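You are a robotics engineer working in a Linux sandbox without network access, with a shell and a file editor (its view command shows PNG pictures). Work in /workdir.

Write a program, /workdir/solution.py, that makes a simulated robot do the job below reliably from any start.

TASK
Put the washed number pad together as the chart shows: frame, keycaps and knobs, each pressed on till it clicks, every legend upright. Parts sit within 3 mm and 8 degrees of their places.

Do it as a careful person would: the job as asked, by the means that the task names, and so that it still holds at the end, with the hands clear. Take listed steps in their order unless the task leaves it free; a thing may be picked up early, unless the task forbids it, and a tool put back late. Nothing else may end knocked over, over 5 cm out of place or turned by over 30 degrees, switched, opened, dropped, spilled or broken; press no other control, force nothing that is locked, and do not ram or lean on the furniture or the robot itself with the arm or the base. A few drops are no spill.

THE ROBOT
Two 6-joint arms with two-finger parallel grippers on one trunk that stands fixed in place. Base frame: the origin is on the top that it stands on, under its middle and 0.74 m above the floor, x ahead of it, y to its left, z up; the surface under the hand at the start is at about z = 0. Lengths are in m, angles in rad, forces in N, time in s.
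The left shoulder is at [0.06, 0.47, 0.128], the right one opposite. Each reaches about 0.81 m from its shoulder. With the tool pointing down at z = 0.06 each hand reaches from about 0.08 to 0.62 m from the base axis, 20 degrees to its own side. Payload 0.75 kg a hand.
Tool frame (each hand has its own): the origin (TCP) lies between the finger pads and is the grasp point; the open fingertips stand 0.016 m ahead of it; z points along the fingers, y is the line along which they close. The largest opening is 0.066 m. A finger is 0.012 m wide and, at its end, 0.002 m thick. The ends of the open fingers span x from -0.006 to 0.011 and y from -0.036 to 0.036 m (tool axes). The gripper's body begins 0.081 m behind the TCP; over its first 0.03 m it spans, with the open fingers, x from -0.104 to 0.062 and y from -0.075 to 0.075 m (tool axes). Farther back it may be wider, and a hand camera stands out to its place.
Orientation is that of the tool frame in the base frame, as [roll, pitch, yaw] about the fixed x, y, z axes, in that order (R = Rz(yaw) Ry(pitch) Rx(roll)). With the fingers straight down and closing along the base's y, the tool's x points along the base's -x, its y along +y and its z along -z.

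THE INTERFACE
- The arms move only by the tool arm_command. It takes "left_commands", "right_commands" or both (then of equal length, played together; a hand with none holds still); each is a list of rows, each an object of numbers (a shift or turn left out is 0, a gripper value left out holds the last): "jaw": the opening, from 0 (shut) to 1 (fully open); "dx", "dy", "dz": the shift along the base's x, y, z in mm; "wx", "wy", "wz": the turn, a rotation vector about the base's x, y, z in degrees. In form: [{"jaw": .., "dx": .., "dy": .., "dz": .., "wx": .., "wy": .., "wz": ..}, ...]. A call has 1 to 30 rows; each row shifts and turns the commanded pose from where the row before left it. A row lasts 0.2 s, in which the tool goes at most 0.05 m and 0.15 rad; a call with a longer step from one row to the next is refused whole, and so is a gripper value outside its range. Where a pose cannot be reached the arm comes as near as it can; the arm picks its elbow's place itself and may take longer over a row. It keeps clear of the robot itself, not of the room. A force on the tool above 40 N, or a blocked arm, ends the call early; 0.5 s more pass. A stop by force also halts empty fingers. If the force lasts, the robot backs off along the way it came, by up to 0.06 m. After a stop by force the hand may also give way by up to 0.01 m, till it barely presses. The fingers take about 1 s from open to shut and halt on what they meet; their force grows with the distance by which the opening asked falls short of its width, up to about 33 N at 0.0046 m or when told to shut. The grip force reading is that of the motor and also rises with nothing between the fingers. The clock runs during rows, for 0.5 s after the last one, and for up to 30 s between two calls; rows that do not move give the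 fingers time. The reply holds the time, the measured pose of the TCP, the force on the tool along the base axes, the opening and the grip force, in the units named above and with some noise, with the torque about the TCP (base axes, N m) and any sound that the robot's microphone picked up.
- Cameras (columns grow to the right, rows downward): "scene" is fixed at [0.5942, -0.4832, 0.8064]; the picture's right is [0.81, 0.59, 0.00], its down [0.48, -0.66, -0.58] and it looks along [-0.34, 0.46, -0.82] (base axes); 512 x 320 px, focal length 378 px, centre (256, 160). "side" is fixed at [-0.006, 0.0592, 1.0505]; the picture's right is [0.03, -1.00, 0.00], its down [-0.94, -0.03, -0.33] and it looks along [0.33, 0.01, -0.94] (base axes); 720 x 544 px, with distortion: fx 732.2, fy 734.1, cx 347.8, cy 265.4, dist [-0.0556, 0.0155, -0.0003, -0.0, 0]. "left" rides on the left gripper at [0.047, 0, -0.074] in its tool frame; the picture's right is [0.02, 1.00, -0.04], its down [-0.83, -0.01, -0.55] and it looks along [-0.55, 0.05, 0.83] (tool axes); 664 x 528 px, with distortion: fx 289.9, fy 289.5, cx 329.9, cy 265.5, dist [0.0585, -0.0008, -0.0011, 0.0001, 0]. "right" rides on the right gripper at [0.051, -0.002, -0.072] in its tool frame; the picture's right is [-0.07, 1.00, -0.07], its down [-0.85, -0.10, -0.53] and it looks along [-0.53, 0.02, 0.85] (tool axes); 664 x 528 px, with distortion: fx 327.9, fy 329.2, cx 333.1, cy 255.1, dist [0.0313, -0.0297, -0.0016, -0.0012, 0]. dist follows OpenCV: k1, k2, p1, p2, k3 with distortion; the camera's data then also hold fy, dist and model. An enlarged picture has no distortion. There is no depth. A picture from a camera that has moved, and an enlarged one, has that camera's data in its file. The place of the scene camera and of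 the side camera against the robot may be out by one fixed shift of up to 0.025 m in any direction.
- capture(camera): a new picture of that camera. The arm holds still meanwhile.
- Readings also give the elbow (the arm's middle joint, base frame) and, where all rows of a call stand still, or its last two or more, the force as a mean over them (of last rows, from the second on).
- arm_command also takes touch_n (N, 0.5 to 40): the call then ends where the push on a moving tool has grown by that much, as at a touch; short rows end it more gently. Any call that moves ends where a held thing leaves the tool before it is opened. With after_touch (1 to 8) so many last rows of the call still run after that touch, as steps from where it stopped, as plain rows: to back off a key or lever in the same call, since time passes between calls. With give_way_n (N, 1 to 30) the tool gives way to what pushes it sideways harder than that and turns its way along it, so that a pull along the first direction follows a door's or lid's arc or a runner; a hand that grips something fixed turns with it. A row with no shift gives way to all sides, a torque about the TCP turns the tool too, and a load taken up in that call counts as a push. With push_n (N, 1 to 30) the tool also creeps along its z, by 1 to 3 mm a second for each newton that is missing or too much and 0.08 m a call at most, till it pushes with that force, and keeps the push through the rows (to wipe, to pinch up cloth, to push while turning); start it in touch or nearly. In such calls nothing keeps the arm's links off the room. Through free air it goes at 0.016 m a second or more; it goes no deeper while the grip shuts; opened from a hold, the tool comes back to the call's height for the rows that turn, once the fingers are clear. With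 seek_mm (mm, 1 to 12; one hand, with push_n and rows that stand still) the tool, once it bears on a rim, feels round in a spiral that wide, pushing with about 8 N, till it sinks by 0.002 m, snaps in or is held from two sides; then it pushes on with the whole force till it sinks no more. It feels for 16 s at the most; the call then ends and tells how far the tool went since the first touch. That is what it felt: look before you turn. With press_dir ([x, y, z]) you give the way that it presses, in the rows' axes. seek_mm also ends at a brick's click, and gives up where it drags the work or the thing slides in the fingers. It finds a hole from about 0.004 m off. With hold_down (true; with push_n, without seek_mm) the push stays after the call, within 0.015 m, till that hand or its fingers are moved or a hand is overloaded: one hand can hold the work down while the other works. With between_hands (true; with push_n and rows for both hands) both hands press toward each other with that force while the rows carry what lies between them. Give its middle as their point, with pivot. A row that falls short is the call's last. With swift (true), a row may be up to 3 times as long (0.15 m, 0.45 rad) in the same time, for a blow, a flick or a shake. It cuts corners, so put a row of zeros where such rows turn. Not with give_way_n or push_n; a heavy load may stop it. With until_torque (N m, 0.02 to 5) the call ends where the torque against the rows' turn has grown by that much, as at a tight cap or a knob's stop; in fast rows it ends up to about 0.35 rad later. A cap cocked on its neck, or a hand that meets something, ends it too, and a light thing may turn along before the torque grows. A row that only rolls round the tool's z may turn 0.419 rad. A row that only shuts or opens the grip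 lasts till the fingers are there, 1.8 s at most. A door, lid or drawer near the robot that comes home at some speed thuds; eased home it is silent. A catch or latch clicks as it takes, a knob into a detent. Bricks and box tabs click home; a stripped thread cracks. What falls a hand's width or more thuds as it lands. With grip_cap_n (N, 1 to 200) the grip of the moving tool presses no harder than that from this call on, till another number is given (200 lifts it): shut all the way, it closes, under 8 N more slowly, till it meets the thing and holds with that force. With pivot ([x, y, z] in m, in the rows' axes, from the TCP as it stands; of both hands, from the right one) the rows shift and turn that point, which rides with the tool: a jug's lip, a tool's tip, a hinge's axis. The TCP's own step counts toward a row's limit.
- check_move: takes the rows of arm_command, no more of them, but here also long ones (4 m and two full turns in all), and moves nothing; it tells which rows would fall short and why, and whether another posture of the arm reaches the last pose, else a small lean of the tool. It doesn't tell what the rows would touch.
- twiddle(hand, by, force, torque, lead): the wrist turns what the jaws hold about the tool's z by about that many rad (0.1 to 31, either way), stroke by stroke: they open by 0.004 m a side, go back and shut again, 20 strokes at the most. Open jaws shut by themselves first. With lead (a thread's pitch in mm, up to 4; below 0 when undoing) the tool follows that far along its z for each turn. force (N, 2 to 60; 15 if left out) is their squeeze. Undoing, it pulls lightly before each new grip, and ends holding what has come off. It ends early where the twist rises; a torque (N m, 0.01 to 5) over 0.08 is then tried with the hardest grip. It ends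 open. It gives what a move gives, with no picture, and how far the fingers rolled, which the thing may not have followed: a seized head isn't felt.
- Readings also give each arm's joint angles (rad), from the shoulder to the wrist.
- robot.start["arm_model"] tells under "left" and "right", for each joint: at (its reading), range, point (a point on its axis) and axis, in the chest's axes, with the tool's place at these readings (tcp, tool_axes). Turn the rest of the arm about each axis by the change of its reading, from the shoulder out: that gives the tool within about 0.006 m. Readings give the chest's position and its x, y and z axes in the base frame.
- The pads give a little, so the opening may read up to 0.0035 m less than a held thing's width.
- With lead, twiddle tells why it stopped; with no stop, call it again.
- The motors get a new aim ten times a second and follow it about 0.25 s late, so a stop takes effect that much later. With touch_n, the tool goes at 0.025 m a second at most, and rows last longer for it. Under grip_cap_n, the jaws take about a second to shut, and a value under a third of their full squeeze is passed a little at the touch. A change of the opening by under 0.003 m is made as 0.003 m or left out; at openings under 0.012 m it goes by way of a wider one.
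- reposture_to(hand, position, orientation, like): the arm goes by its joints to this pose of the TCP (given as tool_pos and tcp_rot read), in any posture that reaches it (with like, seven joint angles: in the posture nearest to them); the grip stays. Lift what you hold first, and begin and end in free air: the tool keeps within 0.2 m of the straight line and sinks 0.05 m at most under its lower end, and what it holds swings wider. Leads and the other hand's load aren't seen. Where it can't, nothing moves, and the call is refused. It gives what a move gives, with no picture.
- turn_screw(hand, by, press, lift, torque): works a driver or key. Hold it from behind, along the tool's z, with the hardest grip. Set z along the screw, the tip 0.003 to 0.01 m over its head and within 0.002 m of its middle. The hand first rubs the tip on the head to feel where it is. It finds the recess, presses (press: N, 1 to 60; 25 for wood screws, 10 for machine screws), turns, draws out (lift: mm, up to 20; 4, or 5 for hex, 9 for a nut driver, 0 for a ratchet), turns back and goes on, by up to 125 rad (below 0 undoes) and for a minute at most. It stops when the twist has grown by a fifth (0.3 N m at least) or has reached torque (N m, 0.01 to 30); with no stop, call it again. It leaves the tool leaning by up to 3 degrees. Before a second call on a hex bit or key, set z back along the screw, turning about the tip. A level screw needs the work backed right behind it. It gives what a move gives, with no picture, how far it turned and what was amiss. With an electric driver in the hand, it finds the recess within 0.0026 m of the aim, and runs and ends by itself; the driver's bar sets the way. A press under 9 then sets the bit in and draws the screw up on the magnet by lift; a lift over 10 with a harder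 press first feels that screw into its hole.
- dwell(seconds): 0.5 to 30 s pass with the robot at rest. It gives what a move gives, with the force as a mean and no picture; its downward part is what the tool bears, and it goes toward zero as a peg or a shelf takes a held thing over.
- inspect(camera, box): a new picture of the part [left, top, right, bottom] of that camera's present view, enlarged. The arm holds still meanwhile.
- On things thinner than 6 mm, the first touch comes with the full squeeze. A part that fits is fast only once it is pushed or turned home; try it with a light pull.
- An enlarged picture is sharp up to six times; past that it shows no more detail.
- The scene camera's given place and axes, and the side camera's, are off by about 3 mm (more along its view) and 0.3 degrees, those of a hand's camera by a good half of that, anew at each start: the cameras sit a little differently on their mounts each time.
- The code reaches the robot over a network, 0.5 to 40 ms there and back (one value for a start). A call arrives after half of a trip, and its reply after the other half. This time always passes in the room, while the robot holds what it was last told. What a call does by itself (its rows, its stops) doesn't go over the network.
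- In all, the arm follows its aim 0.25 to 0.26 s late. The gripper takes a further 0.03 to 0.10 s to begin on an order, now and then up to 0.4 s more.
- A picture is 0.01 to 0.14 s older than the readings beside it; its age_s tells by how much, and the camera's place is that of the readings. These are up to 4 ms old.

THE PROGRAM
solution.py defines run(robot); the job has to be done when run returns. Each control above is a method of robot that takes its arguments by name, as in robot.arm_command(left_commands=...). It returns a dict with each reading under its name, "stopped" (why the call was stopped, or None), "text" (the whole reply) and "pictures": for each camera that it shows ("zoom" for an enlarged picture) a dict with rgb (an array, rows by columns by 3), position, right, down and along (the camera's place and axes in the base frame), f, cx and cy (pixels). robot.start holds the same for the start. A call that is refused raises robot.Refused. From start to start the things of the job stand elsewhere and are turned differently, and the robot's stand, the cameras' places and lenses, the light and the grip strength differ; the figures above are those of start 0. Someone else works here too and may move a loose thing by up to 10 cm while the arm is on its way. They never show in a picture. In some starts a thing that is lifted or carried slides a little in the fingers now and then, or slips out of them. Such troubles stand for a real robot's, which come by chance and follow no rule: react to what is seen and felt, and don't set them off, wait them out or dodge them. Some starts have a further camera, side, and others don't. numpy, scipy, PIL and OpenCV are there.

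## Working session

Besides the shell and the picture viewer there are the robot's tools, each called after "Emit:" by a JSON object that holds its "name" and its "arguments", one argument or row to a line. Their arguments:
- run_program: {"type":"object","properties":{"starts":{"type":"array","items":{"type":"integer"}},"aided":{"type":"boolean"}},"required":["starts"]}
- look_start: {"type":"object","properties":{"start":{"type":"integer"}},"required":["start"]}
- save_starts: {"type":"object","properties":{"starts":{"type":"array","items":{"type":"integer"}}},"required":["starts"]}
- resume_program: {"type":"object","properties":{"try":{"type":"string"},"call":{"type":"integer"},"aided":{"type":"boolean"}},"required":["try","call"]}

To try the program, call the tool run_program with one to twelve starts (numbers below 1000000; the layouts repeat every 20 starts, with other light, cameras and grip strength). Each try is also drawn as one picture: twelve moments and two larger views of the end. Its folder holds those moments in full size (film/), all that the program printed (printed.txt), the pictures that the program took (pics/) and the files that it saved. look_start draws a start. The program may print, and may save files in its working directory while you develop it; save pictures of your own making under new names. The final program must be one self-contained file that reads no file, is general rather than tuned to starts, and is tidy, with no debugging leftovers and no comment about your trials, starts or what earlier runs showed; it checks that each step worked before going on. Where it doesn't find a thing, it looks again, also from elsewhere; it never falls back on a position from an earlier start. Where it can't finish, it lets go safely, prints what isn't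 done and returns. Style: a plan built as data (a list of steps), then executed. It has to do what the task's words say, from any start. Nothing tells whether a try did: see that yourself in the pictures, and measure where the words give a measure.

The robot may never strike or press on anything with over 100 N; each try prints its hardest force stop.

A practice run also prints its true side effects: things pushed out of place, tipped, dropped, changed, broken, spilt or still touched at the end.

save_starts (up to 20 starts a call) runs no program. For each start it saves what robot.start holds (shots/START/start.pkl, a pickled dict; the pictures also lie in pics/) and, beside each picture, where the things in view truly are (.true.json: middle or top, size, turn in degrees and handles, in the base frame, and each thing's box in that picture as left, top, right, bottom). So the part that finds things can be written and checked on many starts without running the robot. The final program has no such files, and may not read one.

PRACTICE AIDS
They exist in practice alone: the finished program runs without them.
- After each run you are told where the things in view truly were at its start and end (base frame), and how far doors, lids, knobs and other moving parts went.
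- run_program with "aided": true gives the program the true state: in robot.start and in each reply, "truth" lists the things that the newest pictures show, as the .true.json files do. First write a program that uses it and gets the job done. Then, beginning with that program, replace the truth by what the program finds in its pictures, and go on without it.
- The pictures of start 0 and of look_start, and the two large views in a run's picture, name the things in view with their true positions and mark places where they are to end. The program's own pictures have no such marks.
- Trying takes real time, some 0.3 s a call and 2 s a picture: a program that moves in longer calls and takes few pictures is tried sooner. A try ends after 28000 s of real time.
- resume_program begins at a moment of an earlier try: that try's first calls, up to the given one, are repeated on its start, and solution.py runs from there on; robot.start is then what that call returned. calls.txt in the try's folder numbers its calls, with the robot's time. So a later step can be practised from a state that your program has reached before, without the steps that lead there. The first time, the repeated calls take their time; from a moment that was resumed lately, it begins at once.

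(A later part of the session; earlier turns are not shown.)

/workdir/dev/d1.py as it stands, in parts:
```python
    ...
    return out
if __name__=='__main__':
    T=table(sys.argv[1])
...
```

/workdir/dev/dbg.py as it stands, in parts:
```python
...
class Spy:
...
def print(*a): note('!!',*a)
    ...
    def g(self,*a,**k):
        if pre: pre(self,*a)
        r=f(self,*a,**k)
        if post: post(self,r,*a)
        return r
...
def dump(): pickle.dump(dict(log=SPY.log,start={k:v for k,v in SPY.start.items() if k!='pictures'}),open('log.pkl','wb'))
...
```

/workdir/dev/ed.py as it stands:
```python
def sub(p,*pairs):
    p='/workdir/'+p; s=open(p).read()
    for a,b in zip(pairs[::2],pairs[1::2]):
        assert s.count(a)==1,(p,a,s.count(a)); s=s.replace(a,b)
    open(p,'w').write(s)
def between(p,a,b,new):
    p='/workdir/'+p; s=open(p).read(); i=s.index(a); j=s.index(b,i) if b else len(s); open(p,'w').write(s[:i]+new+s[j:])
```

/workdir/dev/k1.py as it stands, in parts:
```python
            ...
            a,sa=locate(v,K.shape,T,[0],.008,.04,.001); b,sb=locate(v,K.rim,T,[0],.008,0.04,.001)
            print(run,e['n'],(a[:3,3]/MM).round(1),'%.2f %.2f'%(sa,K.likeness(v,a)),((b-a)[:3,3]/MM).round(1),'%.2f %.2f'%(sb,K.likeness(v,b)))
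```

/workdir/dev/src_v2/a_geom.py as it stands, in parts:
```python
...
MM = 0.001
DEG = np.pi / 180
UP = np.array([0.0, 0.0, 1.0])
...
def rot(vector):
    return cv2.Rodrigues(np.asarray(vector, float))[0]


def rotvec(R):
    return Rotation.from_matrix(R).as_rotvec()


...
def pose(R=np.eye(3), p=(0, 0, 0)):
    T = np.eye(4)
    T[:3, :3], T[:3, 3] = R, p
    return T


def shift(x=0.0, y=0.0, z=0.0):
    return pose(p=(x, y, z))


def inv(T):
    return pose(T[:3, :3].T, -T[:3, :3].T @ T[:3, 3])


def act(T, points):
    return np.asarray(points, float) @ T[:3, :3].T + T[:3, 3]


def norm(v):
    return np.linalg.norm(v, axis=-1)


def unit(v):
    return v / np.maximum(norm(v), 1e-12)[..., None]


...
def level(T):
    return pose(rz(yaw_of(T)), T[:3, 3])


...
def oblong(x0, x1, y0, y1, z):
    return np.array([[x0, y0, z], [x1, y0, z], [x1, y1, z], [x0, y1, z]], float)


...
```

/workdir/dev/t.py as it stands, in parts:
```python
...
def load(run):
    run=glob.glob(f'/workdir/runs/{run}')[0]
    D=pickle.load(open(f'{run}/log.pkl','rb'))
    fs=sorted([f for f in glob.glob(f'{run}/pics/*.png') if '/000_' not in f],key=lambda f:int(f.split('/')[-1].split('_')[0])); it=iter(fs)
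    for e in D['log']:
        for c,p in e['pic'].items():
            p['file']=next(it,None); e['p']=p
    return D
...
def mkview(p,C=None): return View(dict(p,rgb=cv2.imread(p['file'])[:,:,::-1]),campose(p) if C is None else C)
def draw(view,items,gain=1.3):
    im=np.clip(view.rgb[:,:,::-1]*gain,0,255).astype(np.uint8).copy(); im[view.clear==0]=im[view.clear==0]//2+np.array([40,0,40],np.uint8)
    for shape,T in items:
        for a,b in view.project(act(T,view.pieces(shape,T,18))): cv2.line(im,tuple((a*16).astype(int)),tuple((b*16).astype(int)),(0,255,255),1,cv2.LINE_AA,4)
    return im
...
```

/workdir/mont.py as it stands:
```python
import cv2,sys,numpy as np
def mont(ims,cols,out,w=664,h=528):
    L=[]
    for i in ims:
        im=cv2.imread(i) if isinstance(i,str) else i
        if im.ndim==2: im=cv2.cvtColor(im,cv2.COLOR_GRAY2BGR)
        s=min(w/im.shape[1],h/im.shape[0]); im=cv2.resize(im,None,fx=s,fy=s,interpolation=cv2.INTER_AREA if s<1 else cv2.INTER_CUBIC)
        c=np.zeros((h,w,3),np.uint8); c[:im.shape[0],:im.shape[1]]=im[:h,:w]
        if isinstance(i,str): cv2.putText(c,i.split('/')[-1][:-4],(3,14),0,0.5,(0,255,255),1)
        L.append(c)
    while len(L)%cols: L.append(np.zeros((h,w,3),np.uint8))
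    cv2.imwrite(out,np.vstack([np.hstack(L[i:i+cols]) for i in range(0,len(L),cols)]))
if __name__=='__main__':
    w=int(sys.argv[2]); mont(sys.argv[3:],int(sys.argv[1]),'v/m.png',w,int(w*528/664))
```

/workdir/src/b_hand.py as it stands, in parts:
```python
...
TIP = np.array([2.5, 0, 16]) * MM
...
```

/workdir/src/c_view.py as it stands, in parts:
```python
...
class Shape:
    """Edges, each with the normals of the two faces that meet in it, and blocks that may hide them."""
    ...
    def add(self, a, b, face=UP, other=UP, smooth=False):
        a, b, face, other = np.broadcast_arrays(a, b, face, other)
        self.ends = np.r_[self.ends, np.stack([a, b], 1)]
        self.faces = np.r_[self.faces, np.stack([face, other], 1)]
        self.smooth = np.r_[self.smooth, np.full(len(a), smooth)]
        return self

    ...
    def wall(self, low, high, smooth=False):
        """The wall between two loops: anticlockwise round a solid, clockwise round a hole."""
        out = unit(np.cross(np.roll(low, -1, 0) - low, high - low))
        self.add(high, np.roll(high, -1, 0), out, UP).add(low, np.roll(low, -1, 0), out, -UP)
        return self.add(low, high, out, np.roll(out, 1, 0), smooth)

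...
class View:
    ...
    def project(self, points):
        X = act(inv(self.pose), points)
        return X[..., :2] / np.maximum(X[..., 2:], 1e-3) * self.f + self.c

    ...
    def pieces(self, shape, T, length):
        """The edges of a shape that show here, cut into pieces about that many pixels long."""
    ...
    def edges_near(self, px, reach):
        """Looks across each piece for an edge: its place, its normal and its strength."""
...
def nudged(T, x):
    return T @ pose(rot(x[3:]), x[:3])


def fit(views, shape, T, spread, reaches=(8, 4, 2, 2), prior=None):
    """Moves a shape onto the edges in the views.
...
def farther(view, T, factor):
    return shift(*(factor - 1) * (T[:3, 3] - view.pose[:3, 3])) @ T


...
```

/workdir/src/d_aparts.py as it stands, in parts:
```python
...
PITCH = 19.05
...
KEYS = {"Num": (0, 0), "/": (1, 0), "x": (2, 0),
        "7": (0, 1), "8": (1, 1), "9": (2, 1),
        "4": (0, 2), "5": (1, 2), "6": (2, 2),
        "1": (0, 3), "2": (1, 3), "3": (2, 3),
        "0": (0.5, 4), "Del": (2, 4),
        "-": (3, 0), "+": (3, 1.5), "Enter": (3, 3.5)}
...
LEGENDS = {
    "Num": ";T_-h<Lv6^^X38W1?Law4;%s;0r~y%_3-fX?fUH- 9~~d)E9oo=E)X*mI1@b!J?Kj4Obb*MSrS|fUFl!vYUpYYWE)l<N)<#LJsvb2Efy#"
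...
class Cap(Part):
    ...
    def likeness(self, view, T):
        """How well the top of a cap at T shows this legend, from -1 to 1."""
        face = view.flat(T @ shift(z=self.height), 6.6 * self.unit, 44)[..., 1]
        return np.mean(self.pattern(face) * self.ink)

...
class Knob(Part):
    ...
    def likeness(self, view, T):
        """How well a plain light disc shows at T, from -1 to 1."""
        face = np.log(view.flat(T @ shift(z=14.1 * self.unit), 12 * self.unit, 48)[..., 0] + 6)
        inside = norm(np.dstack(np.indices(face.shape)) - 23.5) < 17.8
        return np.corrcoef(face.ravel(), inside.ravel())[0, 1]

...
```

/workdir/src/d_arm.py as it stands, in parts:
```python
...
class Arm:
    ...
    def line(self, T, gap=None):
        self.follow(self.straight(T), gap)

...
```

View /workdir/v/m.png

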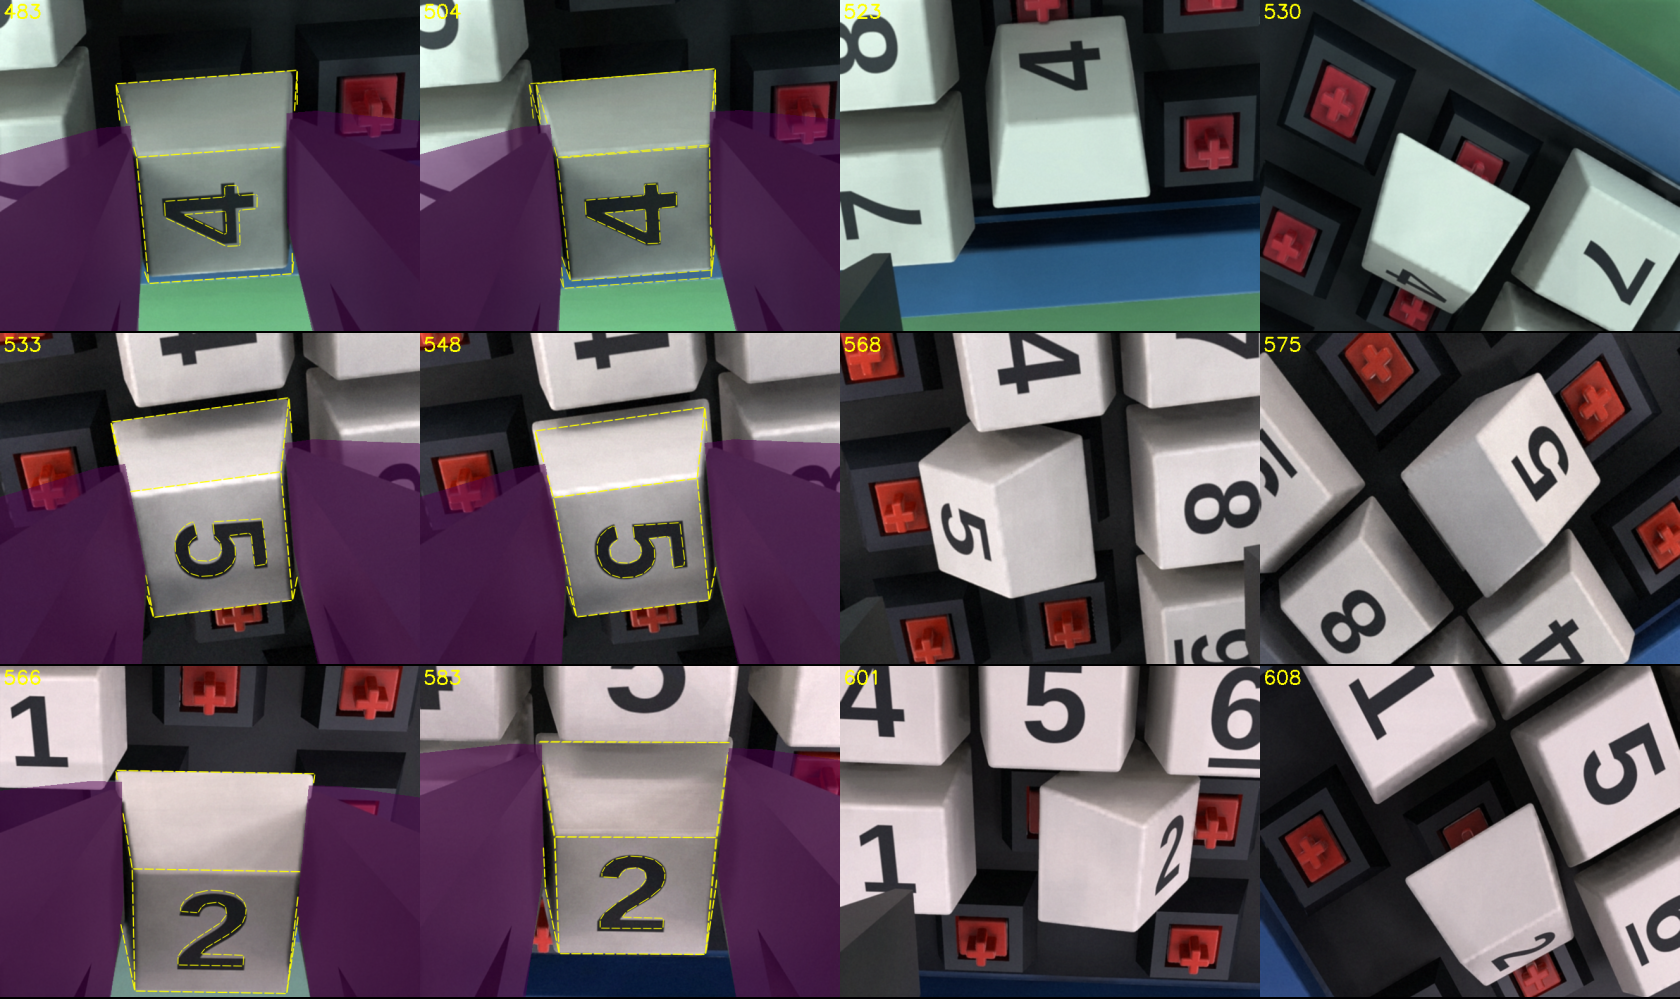

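```bash
cd /workdir/dev && cat > h1.py <<'E'
from t import *
import re
def inhand(run):
    D=load(run); u=[e['unit'] for e in D['log'] if 'unit' in e][0]; out=[]
    for e in D['log']:
        if e.get('fits') and e['tag'] in KEYS:
            C=Cap(e['tag'],u)
            if len(e['fits'][-1][0]['ends'])!=len(C.shape.ends): continue
            T=e['fits'][-1][1]
            if act(inv(T)@e['tool'],TIP)[2]>.015: continue
            v=mkview(e['p'],e['pose']); v.clear=np.frombuffer(zlib.decompress(e['clear']),np.uint8).reshape(v.clear.shape)
            yield e,C,v,T
def score(v,S,T):
    cut=v.pieces(S,T,18); px=v.project(act(T,cut)); at,n,st=v.edges_near(px,4); L=norm(px[:,1]-px[:,0])
    r=((px.mean(1)-at)*n).sum(1); return (L*np.exp(-r**2/2/1.2**2)*np.minimum(st/.4,1)).sum()/L.sum()
def desc(e,T):
    G=inv(e['tool'])@T; return np.r_[(G[:3,3]-TIP)/MM,G[0,2]/DEG,G[1,2]/DEG].round(1)
if __name__=='__main__':
  for run in sys.argv[1:]:
    for e,C,v,T in inhand(run):
        res=[]
        for d in (.96,1,1.04):
            for p in (-8,0,8):
                top=act(T,C.height*UP); R=rot(e['tool'][:3,1]*p*DEG)
                T0=farther(v,pose(R@T[:3,:3],top),d)@shift(z=-C.height)
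                P,sh=fit([v],C.shape,T0,np.array([.005]*3+[.1]*3),(10,6,4,3))
                res.append((score(v,C.shape,P),P))
        s,P=max(res,key=lambda r:r[0])
        print(e['n'],'%-5s'%e['tag'],desc(e,T),'%.2f %.2f'%(score(v,C.shape,T),C.likeness(v,T)),'|',desc(e,P),'%.2f %.2f'%(s,C.likeness(v,P)),'mid %.2f'%res[4][0])
E
python3 h1.py 016_start3 016_start7
```

```text
229 Num   [ 1.3 -0.1  4.5 -0.5  0. ] 0.54 0.84 | [ 0.6  0.   6.6 -3.  -0.7] 0.63 0.81 mid 0.62
232 Num   [ 1.2 -0.1  4.7 -0.4  0. ] 0.59 0.83 | [ 0.9 -0.   5.7 -2.4 -0.4] 0.73 0.85 mid 0.73
285 /     [ 1.1 -0.   6.6 -0.   0. ] 0.71 0.89 | [ 1.1  0.   7.2 -4.  -0.3] 0.75 0.93 mid 0.75
288 /     [ 1.2 -0.3  6.5 -0.2  0. ] 0.59 0.71 | [ 1.1 -0.   6.6 -0.4  0.2] 0.76 0.89 mid 0.76
313 x     [-0.2 -0.2  6.5  0.  -0. ] 0.54 0.74 | [-0.2 -0.3  7.  -3.1  1.6] 0.73 0.91 mid 0.69
316 x     [-0.1  0.   6.3  0.1  0.1] 0.57 0.78 | [-0.   0.   6.8 -3.1  0.3] 0.76 0.92 mid 0.75
343 7     [ 0.9 -0.2  4.5 -0.2 -0.2] 0.57 0.82 | [ 0.2  0.   6.5 -2.8 -0.8] 0.76 0.89 mid 0.76
346 7     [ 1.6  0.1  3.1 -0.3 -0.1] 0.56 0.72 | [ 0.2  0.   6.5 -2.8 -0.5] 0.80 0.89 mid 0.59
397 8     [-0.  -0.1  4.5 -0.1 -0.1] 0.58 0.90 | [-0.3 -0.   5.4 -2.1 -0.2] 0.73 0.91 mid 0.73
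400 8     [-0.  -0.   4.4 -0.2 -0.2] 0.61 0.91 | [-0.1 -0.   5.  -1.8 -0.3] 0.69 0.92 mid 0.68
425 9     [-0.1 -0.1  3.2 -0.4  0.3] 0.63 0.92 | [-0.6  0.   4.7 -2.9 -0.2] 0.76 0.92 mid 0.76
428 9     [-0.1 -0.1  3.2 -0.5  0.5] 0.65 0.92 | [-0.6  0.   4.7 -2.9 -0.2] 0.74 0.92 mid 0.74
480 4     [ 1.  -0.2  5.1 -0.2 -0. ] 0.57 0.89 | [ 0.7  0.   6.4 -2.6 -0.7] 0.80 0.90 mid 0.80
483 4     [ 1.7  0.1  3.6 -0.6 -0.2] 0.51 0.72 | [ 0.6  0.   6.6 -2.5 -0.7] 0.79 0.90 mid 0.59
501 4     [ 0.4 -0.2  6.4 -0.7 -0.3] 0.57 0.82 | [ 0.5 -0.   6.4 -1.7  0.2] 0.80 0.90 mid 0.66
504 4     [ 0.4  0.   6.4 -1.2 -0.1] 0.72 0.91 | [ 0.5 -0.   6.5 -1.8  0.2] 0.78 0.90 mid 0.78
182 Num   [ 0.4 -0.2  5.2  0.  -0.1] 0.65 0.83 | [ 0.3 -0.2  5.9 -3.2 -0.3] 0.75 0.87 mid 0.70
185 Num   [ 0.4 -0.2  5.2 -0.  -0.1] 0.67 0.83 | [ 0.4 -0.2  5.9 -3.3 -0.3] 0.75 0.87 mid 0.66
251 /     [-0.6 -0.1  5.6 -0.1 -0. ] 0.60 0.92 | [-0.7 -0.2  6.3 -3.3 -0.3] 0.76 0.94 mid 0.75
254 /     [-0.7 -0.2  5.7 -0.  -0.1] 0.66 0.91 | [-1.7 -0.3  8.9 -4.5 -0.1] 0.72 0.92 mid 0.71
299 x     [ 0.8 -0.   6.2 -0.2  0.2] 0.53 0.85 | [ 0.8 -0.2  6.7 -2.3 -0.1] 0.75 0.92 mid 0.74
302 x     [ 0.8 -0.3  6.2 -0.2  0.1] 0.58 0.85 | [ 0.7 -0.3  6.7 -2.4  0.2] 0.74 0.92 mid 0.74
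334 7     [ 1.2 -0.1  8.3 -0.2 -0.1] 0.59 0.84 | [ 0.6 -0.3 10.3 -2.7  0.8] 0.71 0.89 mid 0.71
337 7     [ 0.4 -0.3 10.2 -0.2 -0.2] 0.58 0.80 | [ 0.4 -0.3 10.9 -3.2  0. ] 0.75 0.90 mid 0.75
367 8     [ 0.3 -0.1  6.6  9.8  0.1] 0.54 0.90 | [-0.3 -0.3  8.1  8.2  1.1] 0.74 0.92 mid 0.74
370 8     [ 0.  -0.1  7.2  9.6  0.3] 0.66 0.90 | [-0.3 -0.3  8.1  8.3  0.9] 0.76 0.92 mid 0.76
423 9     [-0.2 -0.2  5.  -0.1  0.1] 0.62 0.83 | [-0.1 -0.2  5.4 -3.5  0.2] 0.76 0.92 mid 0.76
426 9     [-2.6 -0.4  8.5 -0.2  0.1] 0.53 0.89 | [-0.  -0.2  5.3 -3.6  0.3] 0.76 0.92 mid 0.57
469 4     [-0.5 -0.2  5.6 -0.1 -0. ] 0.55 0.90 | [-0.7 -0.2  6.5 -2.4 -0.1] 0.75 0.92 mid 0.75
472 4     [-0.6 -0.2  5.9 -0.2 -0. ] 0.53 0.86 | [-0.7 -0.2  6.5 -2.6 -0.1] 0.75 0.91 mid 0.75
530 5     [ 0.7 -0.2  5.9  0.   0.1] 0.63 0.84 | [ 0.6 -0.3  6.5 -3.4  0.6] 0.74 0.91 mid 0.74
533 5     [ 0.7 -0.2  5.9 -0.   0.3] 0.68 0.85 | [ 0.7 -0.2  6.4 -3.4  0.4] 0.76 0.91 mid 0.70
545 5     [ 0.6 -0.2  5.9  0.1  0.4] 0.66 0.84 | [ 0.6 -0.2  6.5 -3.3  0.5] 0.77 0.91 mid 0.77
548 5     [-2.1 -0.4 10.   0.1  0.4] 0.53 0.89 | [ 0.7 -0.2  6.4 -3.2  0.4] 0.76 0.92 mid 0.56
```

```bash
cd /workdir/dev && cat > h2.py <<'E'
from h1 import *
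L=[]
for run,ns in (('016_start7',(548,)),('016_start3',(480,))):
    for e,C,v,T in inhand(run):
        if e['n'] in ns:
            res=[]
            for d in (.96,1,1.04):
                P,sh=fit([v],C.shape,farther(v,T,d),np.array([.005]*3+[.0005]*2+[.1]),(10,6,4,3)); res.append((score(v,C.shape,P),P))
            s,P=max(res,key=lambda r:r[0]); print(s,desc(e,P))
            c=v.project(act(P,[0,0,.007])).astype(int)
            for it in ([],[(C.shape,P)]):
                im=draw(v,it,1.2); L.append(cv2.resize(cv2.getRectSubPix(im,(330,420),tuple(map(float,c))),None,fx=1.45,fy=1.45,interpolation=cv2.INTER_CUBIC))
cv2.imwrite('/workdir/v/m.png',np.hstack(L))
E
python3 h2.py
```

```text
0.6987165838269584 [ 0.6 -0.2  5.9  0.1  0.4]
0.6139285567030659 [ 1.3 -0.2  4.6 -0.2 -0. ]
```

View /workdir/v/m.png

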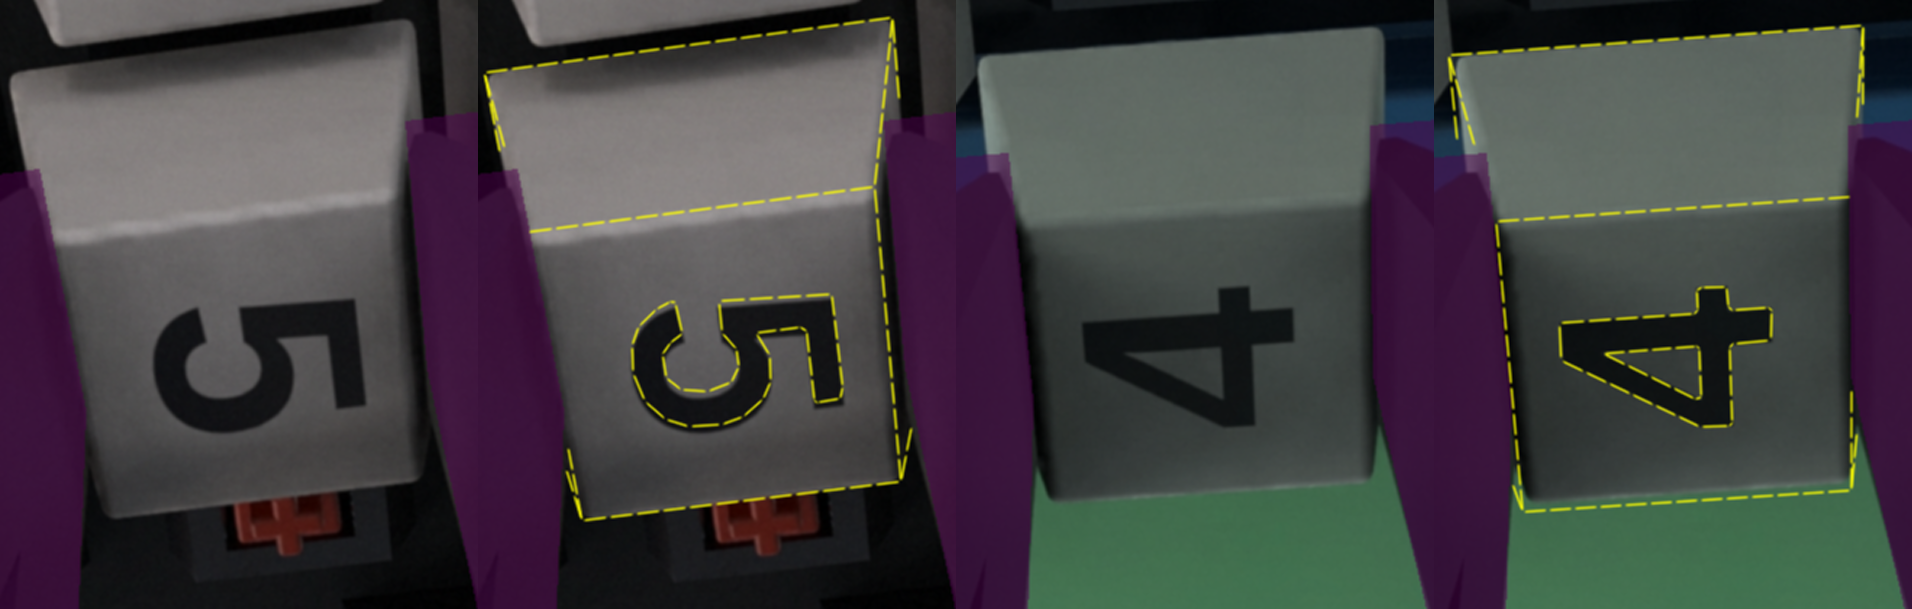

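```bash
cd /workdir/dev && cat > h3.py <<'E'
from h1 import *
# collect cap pictures: cropped views with best pose
out=[]
for run in ['016_start%d'%s for s in (1,2,3,5,6,7,14,18)]+['015_start10','015_start17']:
    D=load(run); u=[e['unit'] for e in D['log'] if 'unit' in e][0]; tab=[e['table'] for e in D['log'] if 'table' in e][0]; caps={k:Cap(k,u) for k in KEYS}
    for e in D['log']:
        if e.get('fits') and e['tag'] in KEYS:
            C=caps[e['tag']]
            if len(e['fits'][-1][0]['ends'])!=len(C.shape.ends): continue
            T=e['fits'][-1][1]; hand=act(inv(T)@e['tool'],TIP)[2]<.015
            out.append(dict(run=run,n=e['n'],key=e['tag'],u=u,T=T,share=e['fits'][-1][2],kind='hand' if hand else 'table' if T[2,3]<tab+.01 else 'seat',p=e['p'],pose=e['pose'],clear=e['clear'],tool=e['tool'],table=tab))
pickle.dump(out,open('caps.pkl','wb'))
import collections; print(collections.Counter(o['kind'] for o in out))
E
python3 h3.py
cat > h4.py <<'E'
from h1 import *
data=pickle.load(open('caps.pkl','rb')); rng=np.random.default_rng(0)
data=[d for d in data if d['share']>.6 and (d['kind']!='hand' or rng.random()<.3)]
def model(key,u,p,eye):
    x,y=[PITCH*(c%1) for c in KEYS[key]]; x*=p['st']; y*=p['st']
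    low,top=(oblong(-a-x,a+x,-a-y,a+y,z)*u for a,z in((p['a'],0),(p['b'],p['h'])))
    S=Shape().wall(low,top); n1,n2=S.faces[:,0],S.faces[:,1]; v=unit(eye-S.ends.mean(1)); f1,f2=(n1*v).sum(1),(n2*v).sum(1)
    sil=(f1*f2<0)[:,None]; m=unit(np.where(sil,n1*abs(f2)[:,None]+n2*abs(f1)[:,None],n1+n2))
    rho=np.repeat([p['rt'],p['rb'],p['rs']],4)[:,None]
    S.ends=S.ends+(rho*u*(m-(n1+n2)/(1+(n1*n2).sum(1))[:,None]))[:,None]
    for t in LEGENDS[key].split():
        loop=np.frombuffer(base64.b85decode(t),np.int8).reshape(-1,2)
        S.loop(np.c_[loop/20*(1+p[key+'s']/10)+[p[key+'x'],p[key+'y']],np.full(len(loop),p['h']+p['lz'])]*u)
    S.sil=np.r_[sil[:,0],np.ones(len(S.ends)-12,bool)]
    return S
def getview(d):
    v=mkview(d['p'],d['pose']); v.clear=np.frombuffer(zlib.decompress(d['clear']),np.uint8).reshape(v.clear.shape); return v
if __name__=='__main__':
  p=dict(a=9,b=7.05,h=12,rt=.5,rb=.5,rs=.5,lz=0,st=1); G=list(p)
  for k in KEYS: p.update({k+'x':0,k+'y':0,k+'s':0})
  names=list(p)
  for reach in (5,3,3):
    H=np.eye(len(p))*1; g=np.zeros(len(p)); R=[]
    w=np.array([n.endswith('s') and n not in G for n in names],float); H+=1e6*np.outer(w,w)
    for d in data:
        v=getview(d); T=d['T']; tilt=.1 if d['kind']=='hand' else .004 if d['kind']=='table' else .015
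        if d['kind']!='hand' and reach==5: T=level(T@shift(z=.011))@shift(z=-.011)
        eye=act(inv(T),v.pose[:3,3]); S=model(d['key'],d['u'],p,eye); sp=np.array([.01]*3+[tilt,tilt,.1])
        pr=lambda T:T if d['kind']=='hand' else level(T)
        T=max((fit([v],S,farther(v,T@shift(z=.011),k)@shift(z=-.011),sp,(8,5,3) if reach==5 else (3,),pr(T))[0] for k in((.97,1,1.03) if reach==5 else (1,))),key=lambda P:score(v,S,P)); d['T']=T; d['score']=score(v,S,T)
        if d['score']<.55: continue
        free=G+[d['key']+c for c in 'xys']; dS=[(model(d['key'],d['u'],dict(p,**{k:p[k]+1e-3}),eye).ends-S.ends)/1e-3 for k in free]
        cut=v.pieces(S,T,18); P=cut.mean(1); A=S.ends[:,0]; Dd=S.ends[:,1]-A
        u=np.clip(((P[:,None]-A)*Dd).sum(2)/(Dd**2).sum(1),0,1); i=norm(A+u[...,None]*Dd-P[:,None]).argmin(1); u=u[np.arange(len(P)),i][:,None]
        px=v.project(act(T,cut)); at,n,st=v.edges_near(px,reach); f=lambda T,P:((v.project(act(T,P))-at)*n).sum(1); r=f(T,P)
        J=np.array([(f(nudged(T,e),P)-r)/1e-6 for e in np.eye(6)*1e-6]+[(f(T,P+1e-2*(q[i,0]*(1-u)+q[i,1]*u))-r)/1e-2 for q in dS]).T
        w=np.minimum(st/.4,1)**2/(1+(r/(.4*reach))**2)*np.where(S.sil[i],1,.2)*np.minimum(norm(px[:,1]-px[:,0])/10,1)
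        A=J.T*w@J; b=J.T*w@r; A[:6,:6]+=np.diag(1/sp**2); b[3:5]+=rotvec((inv(pr(T))@T)[:3,:3])[:2]/tilt**2
        X=np.linalg.solve(A[:6,:6],A[:6,6:]); ix=[names.index(k) for k in free]; H[np.ix_(ix,ix)]+=A[6:,6:]-A[6:,:6]@X; g[ix]+=b[6:]-X.T@b[:6]; R.append(r)
    for k,x in zip(names,-np.linalg.solve(H,g)): p[k]+=x
    print({k:round(float(p[k]),2) for k in G},np.median(abs(np.concatenate(R))).round(2),np.mean([d['score'] for d in data]).round(3),flush=True)
  for k in KEYS: print(k,[round(float(p[k+c]),2) for c in 'xys'],end='; ')
  pickle.dump((p,data),open('caps2.pkl','wb'))
  h=np.array([desc(d,d['T']) for d in data if d['kind']=='hand' and d['score']>.55]); h=h[abs(h[:,3])<7]; print('\nhand',np.median(h,0),h.std(0))
  z=np.array([(d['T'][2,3]-d['table'])/MM for d in data if d['kind']=='table']); print('table',np.median(z),np.percentile(z,[10,90]))
E
time python3 h4.py
```

```text
Counter({'hand': 358, 'table': 205, 'seat': 162})
{'a': 8.86, 'b': 6.98, 'h': 11.42, 'rt': 0.12, 'rb': -0.37, 'rs': 0.25, 'lz': 0.22, 'st': 1.0} 0.45 0.786
{'a': 8.98, 'b': 7.01, 'h': 12.04, 'rt': 0.14, 'rb': 0.21, 'rs': 0.35, 'lz': 0.38, 'st': 1.0} 0.36 0.762
{'a': 8.95, 'b': 7.02, 'h': 11.81, 'rt': 0.14, 'rb': -0.02, 'rs': 0.35, 'lz': 0.38, 'st': 1.0} 0.3 0.791
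Num [-0.03, 0.03, -0.04]; / [-0.01, 0.01, -0.02]; x [0.03, -0.02, 0.06]; 7 [-0.03, 0.04, -0.0]; 8 [0.03, -0.06, -0.0]; 9 [0.02, 0.01, -0.02]; 4 [0.02, 0.01, -0.03]; 5 [0.01, -0.03, -0.0]; 6 [-0.04, -0.01, -0.01]; 1 [0.0, 0.0, -0.03]; 2 [0.04, -0.03, 0.02]; 3 [-0.02, -0.02, -0.03]; 0 [0.04, -0.06, -0.01]; Del [0.03, -0.03, -0.04]; - [0.12, -0.02, 0.01]; + [-0.07, -0.06, 0.14]; Enter [-0.01, -0.03, 0.01]; 
hand [ 0.6  0.   5.7 -2.4  0. ] [0.689 0.171 1.714 1.212 1.038]
table 1.311723380847052 [-0.726  2.844]
real	0m49.523s
user	0m47.291s
sys	0m1.275s
```

```bash
cd /workdir/dev && cat > h5.py <<'E'
from h4 import *
p,data=pickle.load(open('caps2.pkl','rb')); R={}
for d in data:
    if d['score']<.6: continue
    v=getview(d); T=d['T']; eye=act(inv(T),v.pose[:3,3]); S=model(d['key'],d['u'],p,eye)
    P,_=fit([v],S,T,np.array([.01]*3+[.2]*3),(3,3))
    L=Shape().add(S.ends[12:,0],S.ends[12:,1]); Q,_=fit([v],L,P,np.array([.01]*3+[.2]*3),(3,3))
    x=d['tool'][:3,0]; ref=UP if d['kind']!='hand' else -d['tool'][:3,2]
    R.setdefault((d['run'],d['kind']),[]).append([(P[:3,2]-ref)@x/DEG,(Q[:3,2]-ref)@x/DEG,(T[2,3]-d['table'])/MM,d['u']/MM,d['score']])
for k in sorted(R): print(k,np.median(R[k],0).round(2),len(R[k]))
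E
python3 h5.py
```

```text
('015_start10', 'hand') [-0.65  0.76 54.69  0.96  0.69] 4
('015_start10', 'seat') [ 0.06  0.33 28.42  0.96  0.84] 13
('015_start10', 'table') [-0.39 -0.28  1.15  0.96  0.89] 23
('015_start17', 'hand') [-0.25  0.28 35.66  0.95  0.68] 6
('015_start17', 'seat') [-0.12  0.65 27.92  0.95  0.82] 16
('015_start17', 'table') [-0.08  0.39  0.12  0.95  0.88] 17
('016_start1', 'hand') [-1.7  -1.44 46.03  0.98  0.67] 10
('016_start1', 'seat') [-0.05 -0.07 28.61  0.98  0.78] 18
('016_start1', 'table') [-0.2  -0.45  1.9   0.98  0.89] 24
('016_start14', 'hand') [-1.02  0.8  44.8   1.    0.67] 8
('016_start14', 'seat') [ 0.7   0.83 28.85  1.    0.85] 18
('016_start14', 'table') [0.17 0.48 1.27 1.   0.91] 37
('016_start18', 'hand') [-0.09  1.68 35.14  0.99  0.65] 6
('016_start18', 'seat') [-0.37  0.7  28.81  0.99  0.78] 12
('016_start18', 'table') [0.06 0.2  2.14 0.99 0.89] 21
('016_start2', 'hand') [-2.34 -0.58 54.19  0.94  0.66] 6
('016_start2', 'seat') [ 0.15  0.21 27.58  0.94  0.82] 16
('016_start2', 'table') [-0.04 -0.02  1.2   0.94  0.89] 17
('016_start3', 'hand') [-2.77 -0.36 33.96  0.95  0.7 ] 3
('016_start3', 'seat') [-0.23 -0.39 26.64  0.95  0.72] 5
('016_start3', 'table') [ 0.02 -0.11  0.69  0.95  0.88] 15
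('016_start5', 'hand') [-1.89  1.   52.06  0.94  0.68] 6
('016_start5', 'seat') [-0.13 -0.74 27.46  0.94  0.83] 11
('016_start5', 'table') [ 0.13 -0.38  2.22  0.94  0.87] 13
('016_start6', 'hand') [-0.89 -0.08 54.87  1.02  0.65] 5
('016_start6', 'seat') [ 0.4   1.   29.93  1.02  0.74] 15
('016_start6', 'table') [-0.07  0.26  1.62  1.02  0.88] 19
('016_start7', 'hand') [-2.56 -0.88 36.13  0.99  0.65] 3
('016_start7', 'seat') [-0.1  -0.15 29.05  0.99  0.85] 10
('016_start7', 'table') [-0.11  0.03  0.94  0.99  0.92] 14
```

```bash
cd /workdir/dev && cat > h6.py <<'E'
from h4 import *
p,data=pickle.load(open('caps2.pkl','rb')); L=[]
H=[d for d in data if d['kind']=='hand' and d['key'] in '2589']
for d in H[:12:3]:
    v=getview(d); T=d['T']; eye=act(inv(T),v.pose[:3,3]); S=model(d['key'],d['u'],p,eye)
    P,_=fit([v],S,T,np.array([.01]*3+[.2]*3),(3,3)); print(d['run'],d['n'],desc(d,P),score(v,S,P),v.f)
    c=v.project(act(P,[0,0,.007])); K=1.45
    im=cv2.resize(cv2.getRectSubPix(draw(v,[],1.3),(330,420),tuple(map(float,c))),None,fx=K,fy=K,interpolation=cv2.INTER_CUBIC)
    cut=v.pieces(S,P,18); px=v.project(act(P,cut)); at,n,st=v.edges_near(px,5); m=lambda q:tuple((((q-c+[164.5,209.5])+.5)*K-.5).round().astype(int))
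    for a,b,s in zip(px.mean(1),at,st):
        col=(0,255,0) if s>.4 else (0,255,255) if s>.2 else (0,0,255); cv2.circle(im,m(a),2,col,-1); cv2.line(im,m(a),m(a+(b-a)*5),col)
    L.append(im)
cv2.imwrite('/workdir/v/m.png',np.hstack(L))
E
python3 h6.py
```

```text
016_start1 431 [ 0.6  0.1  5.2 -0.6  0.7] 0.7592882587818672 1533.7
016_start3 425 [-0.2 -0.   3.9 -3.  -0.2] 0.658056955667545 1645.3
016_start5 462 [ 1.  -0.1  6.9 -2.2 -0.5] 0.7184592065683124 1513.8
016_start6 436 [ 0.6 -0.2  6.1 -0.1  0.6] 0.44840555646896363 1601.5
```

View /workdir/v/m.png

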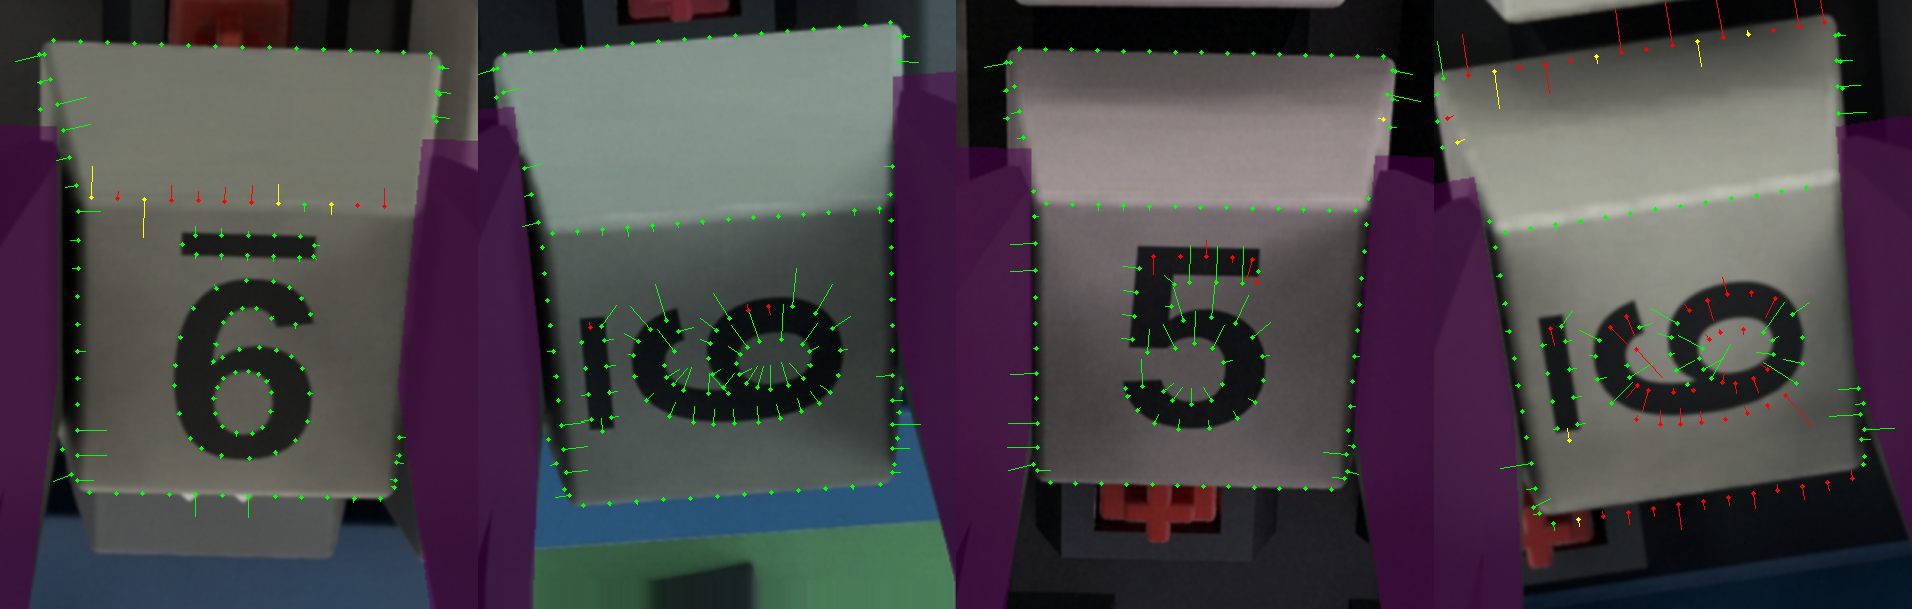

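```bash
cd /workdir/dev && python3 - <<'E'
from ed import *
sub('dev/h4.py',"p=dict(a=9,b=7.05,h=12,rt=.5,rb=.5,rs=.5,lz=0,st=1); G=list(p)","p=dict(a=9.05,b=7.1,h=12,rt=.2,rb=.1,rs=.35,lz=.38,st=1); G=[k for k in p if k not in('h',)]",
"loop/20*(1+","loop/19.75*(1+","for reach in (5,3,3):","for reach in (5,4,3):","(8,5,3) if reach==5 else (3,)","(10,6,4,3)","((.97,1,1.03) if reach==5 else (1,))","(.98,1.02)")
E
time python3 h4.py; python3 h5.py | grep -v table
```

```text
{'a': 9.07, 'b': 7.11, 'rt': 0.08, 'rb': 0.04, 'rs': 0.32, 'lz': 0.44, 'st': 1.01} 0.29 0.838
{'a': 9.07, 'b': 7.11, 'rt': 0.05, 'rb': 0.04, 'rs': 0.34, 'lz': 0.47, 'st': 1.01} 0.25 0.849
{'a': 9.08, 'b': 7.12, 'rt': 0.08, 'rb': 0.03, 'rs': 0.38, 'lz': 0.48, 'st': 1.01} 0.25 0.85
Num [-0.02, 0.03, -0.04]; / [-0.03, -0.01, -0.02]; x [0.03, -0.03, 0.05]; 7 [-0.04, 0.04, -0.01]; 8 [0.02, -0.06, 0.0]; 9 [0.01, 0.01, -0.02]; 4 [0.02, 0.02, -0.01]; 5 [0.02, -0.04, -0.0]; 6 [-0.05, -0.03, -0.02]; 1 [-0.0, 0.01, -0.03]; 2 [0.03, -0.02, 0.03]; 3 [-0.02, -0.04, -0.03]; 0 [0.04, -0.04, -0.01]; Del [0.02, -0.06, -0.04]; - [0.09, -0.0, -0.02]; + [-0.1, -0.04, 0.16]; Enter [-0.01, -0.0, 0.01]; 
hand [-0.1  0.   6.7 -0.3  0. ] [0.768 0.206 1.634 1.37  1.199]
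table -0.3332160682904461 [-2.492  1.266]
('015_start10', 'hand') [-0.15 -0.85 36.4   0.96  0.76] 9
('015_start10', 'seat') [ 0.15  0.33 26.85  0.96  0.85] 17
('015_start17', 'hand') [ 0.39  0.42 35.7   0.95  0.8 ] 11
('015_start17', 'seat') [-0.1   0.65 26.38  0.95  0.84] 18
('016_start1', 'hand') [-0.34 -1.19 41.47  0.98  0.77] 15
('016_start1', 'seat') [ 0.11 -0.09 27.02  0.98  0.83] 20
('016_start14', 'hand') [-0.19  0.62 35.95  1.    0.82] 11
('016_start14', 'seat') [ 0.69  0.83 27.26  1.    0.88] 18
('016_start18', 'hand') [ 0.44  1.68 34.47  0.99  0.78] 6
('016_start18', 'seat') [ 0.14  0.41 27.49  0.99  0.79] 17
('016_start2', 'hand') [-0.66 -1.05 52.95  0.94  0.79] 9
('016_start2', 'seat') [ 0.13  0.27 25.98  0.94  0.88] 17
('016_start3', 'hand') [-1.81  0.69 43.31  0.95  0.7 ] 4
('016_start3', 'seat') [-0.12 -0.53 25.24  0.95  0.82] 6
('016_start5', 'hand') [-0.14 -1.19 50.6   0.94  0.79] 10
('016_start5', 'seat') [-0.17 -0.78 25.81  0.94  0.86] 11
('016_start6', 'hand') [-0.21 -0.07 37.76  1.02  0.8 ] 9
('016_start6', 'seat') [ 0.53  0.87 28.35  1.02  0.81] 18
('016_start7', 'hand') [-0.52 -0.44 43.44  0.99  0.81] 4
('016_start7', 'seat') [-0.08 -0.15 27.35  0.99  0.88] 10
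real	1m10.275s
user	1m7.894s
sys	0m1.849s
```

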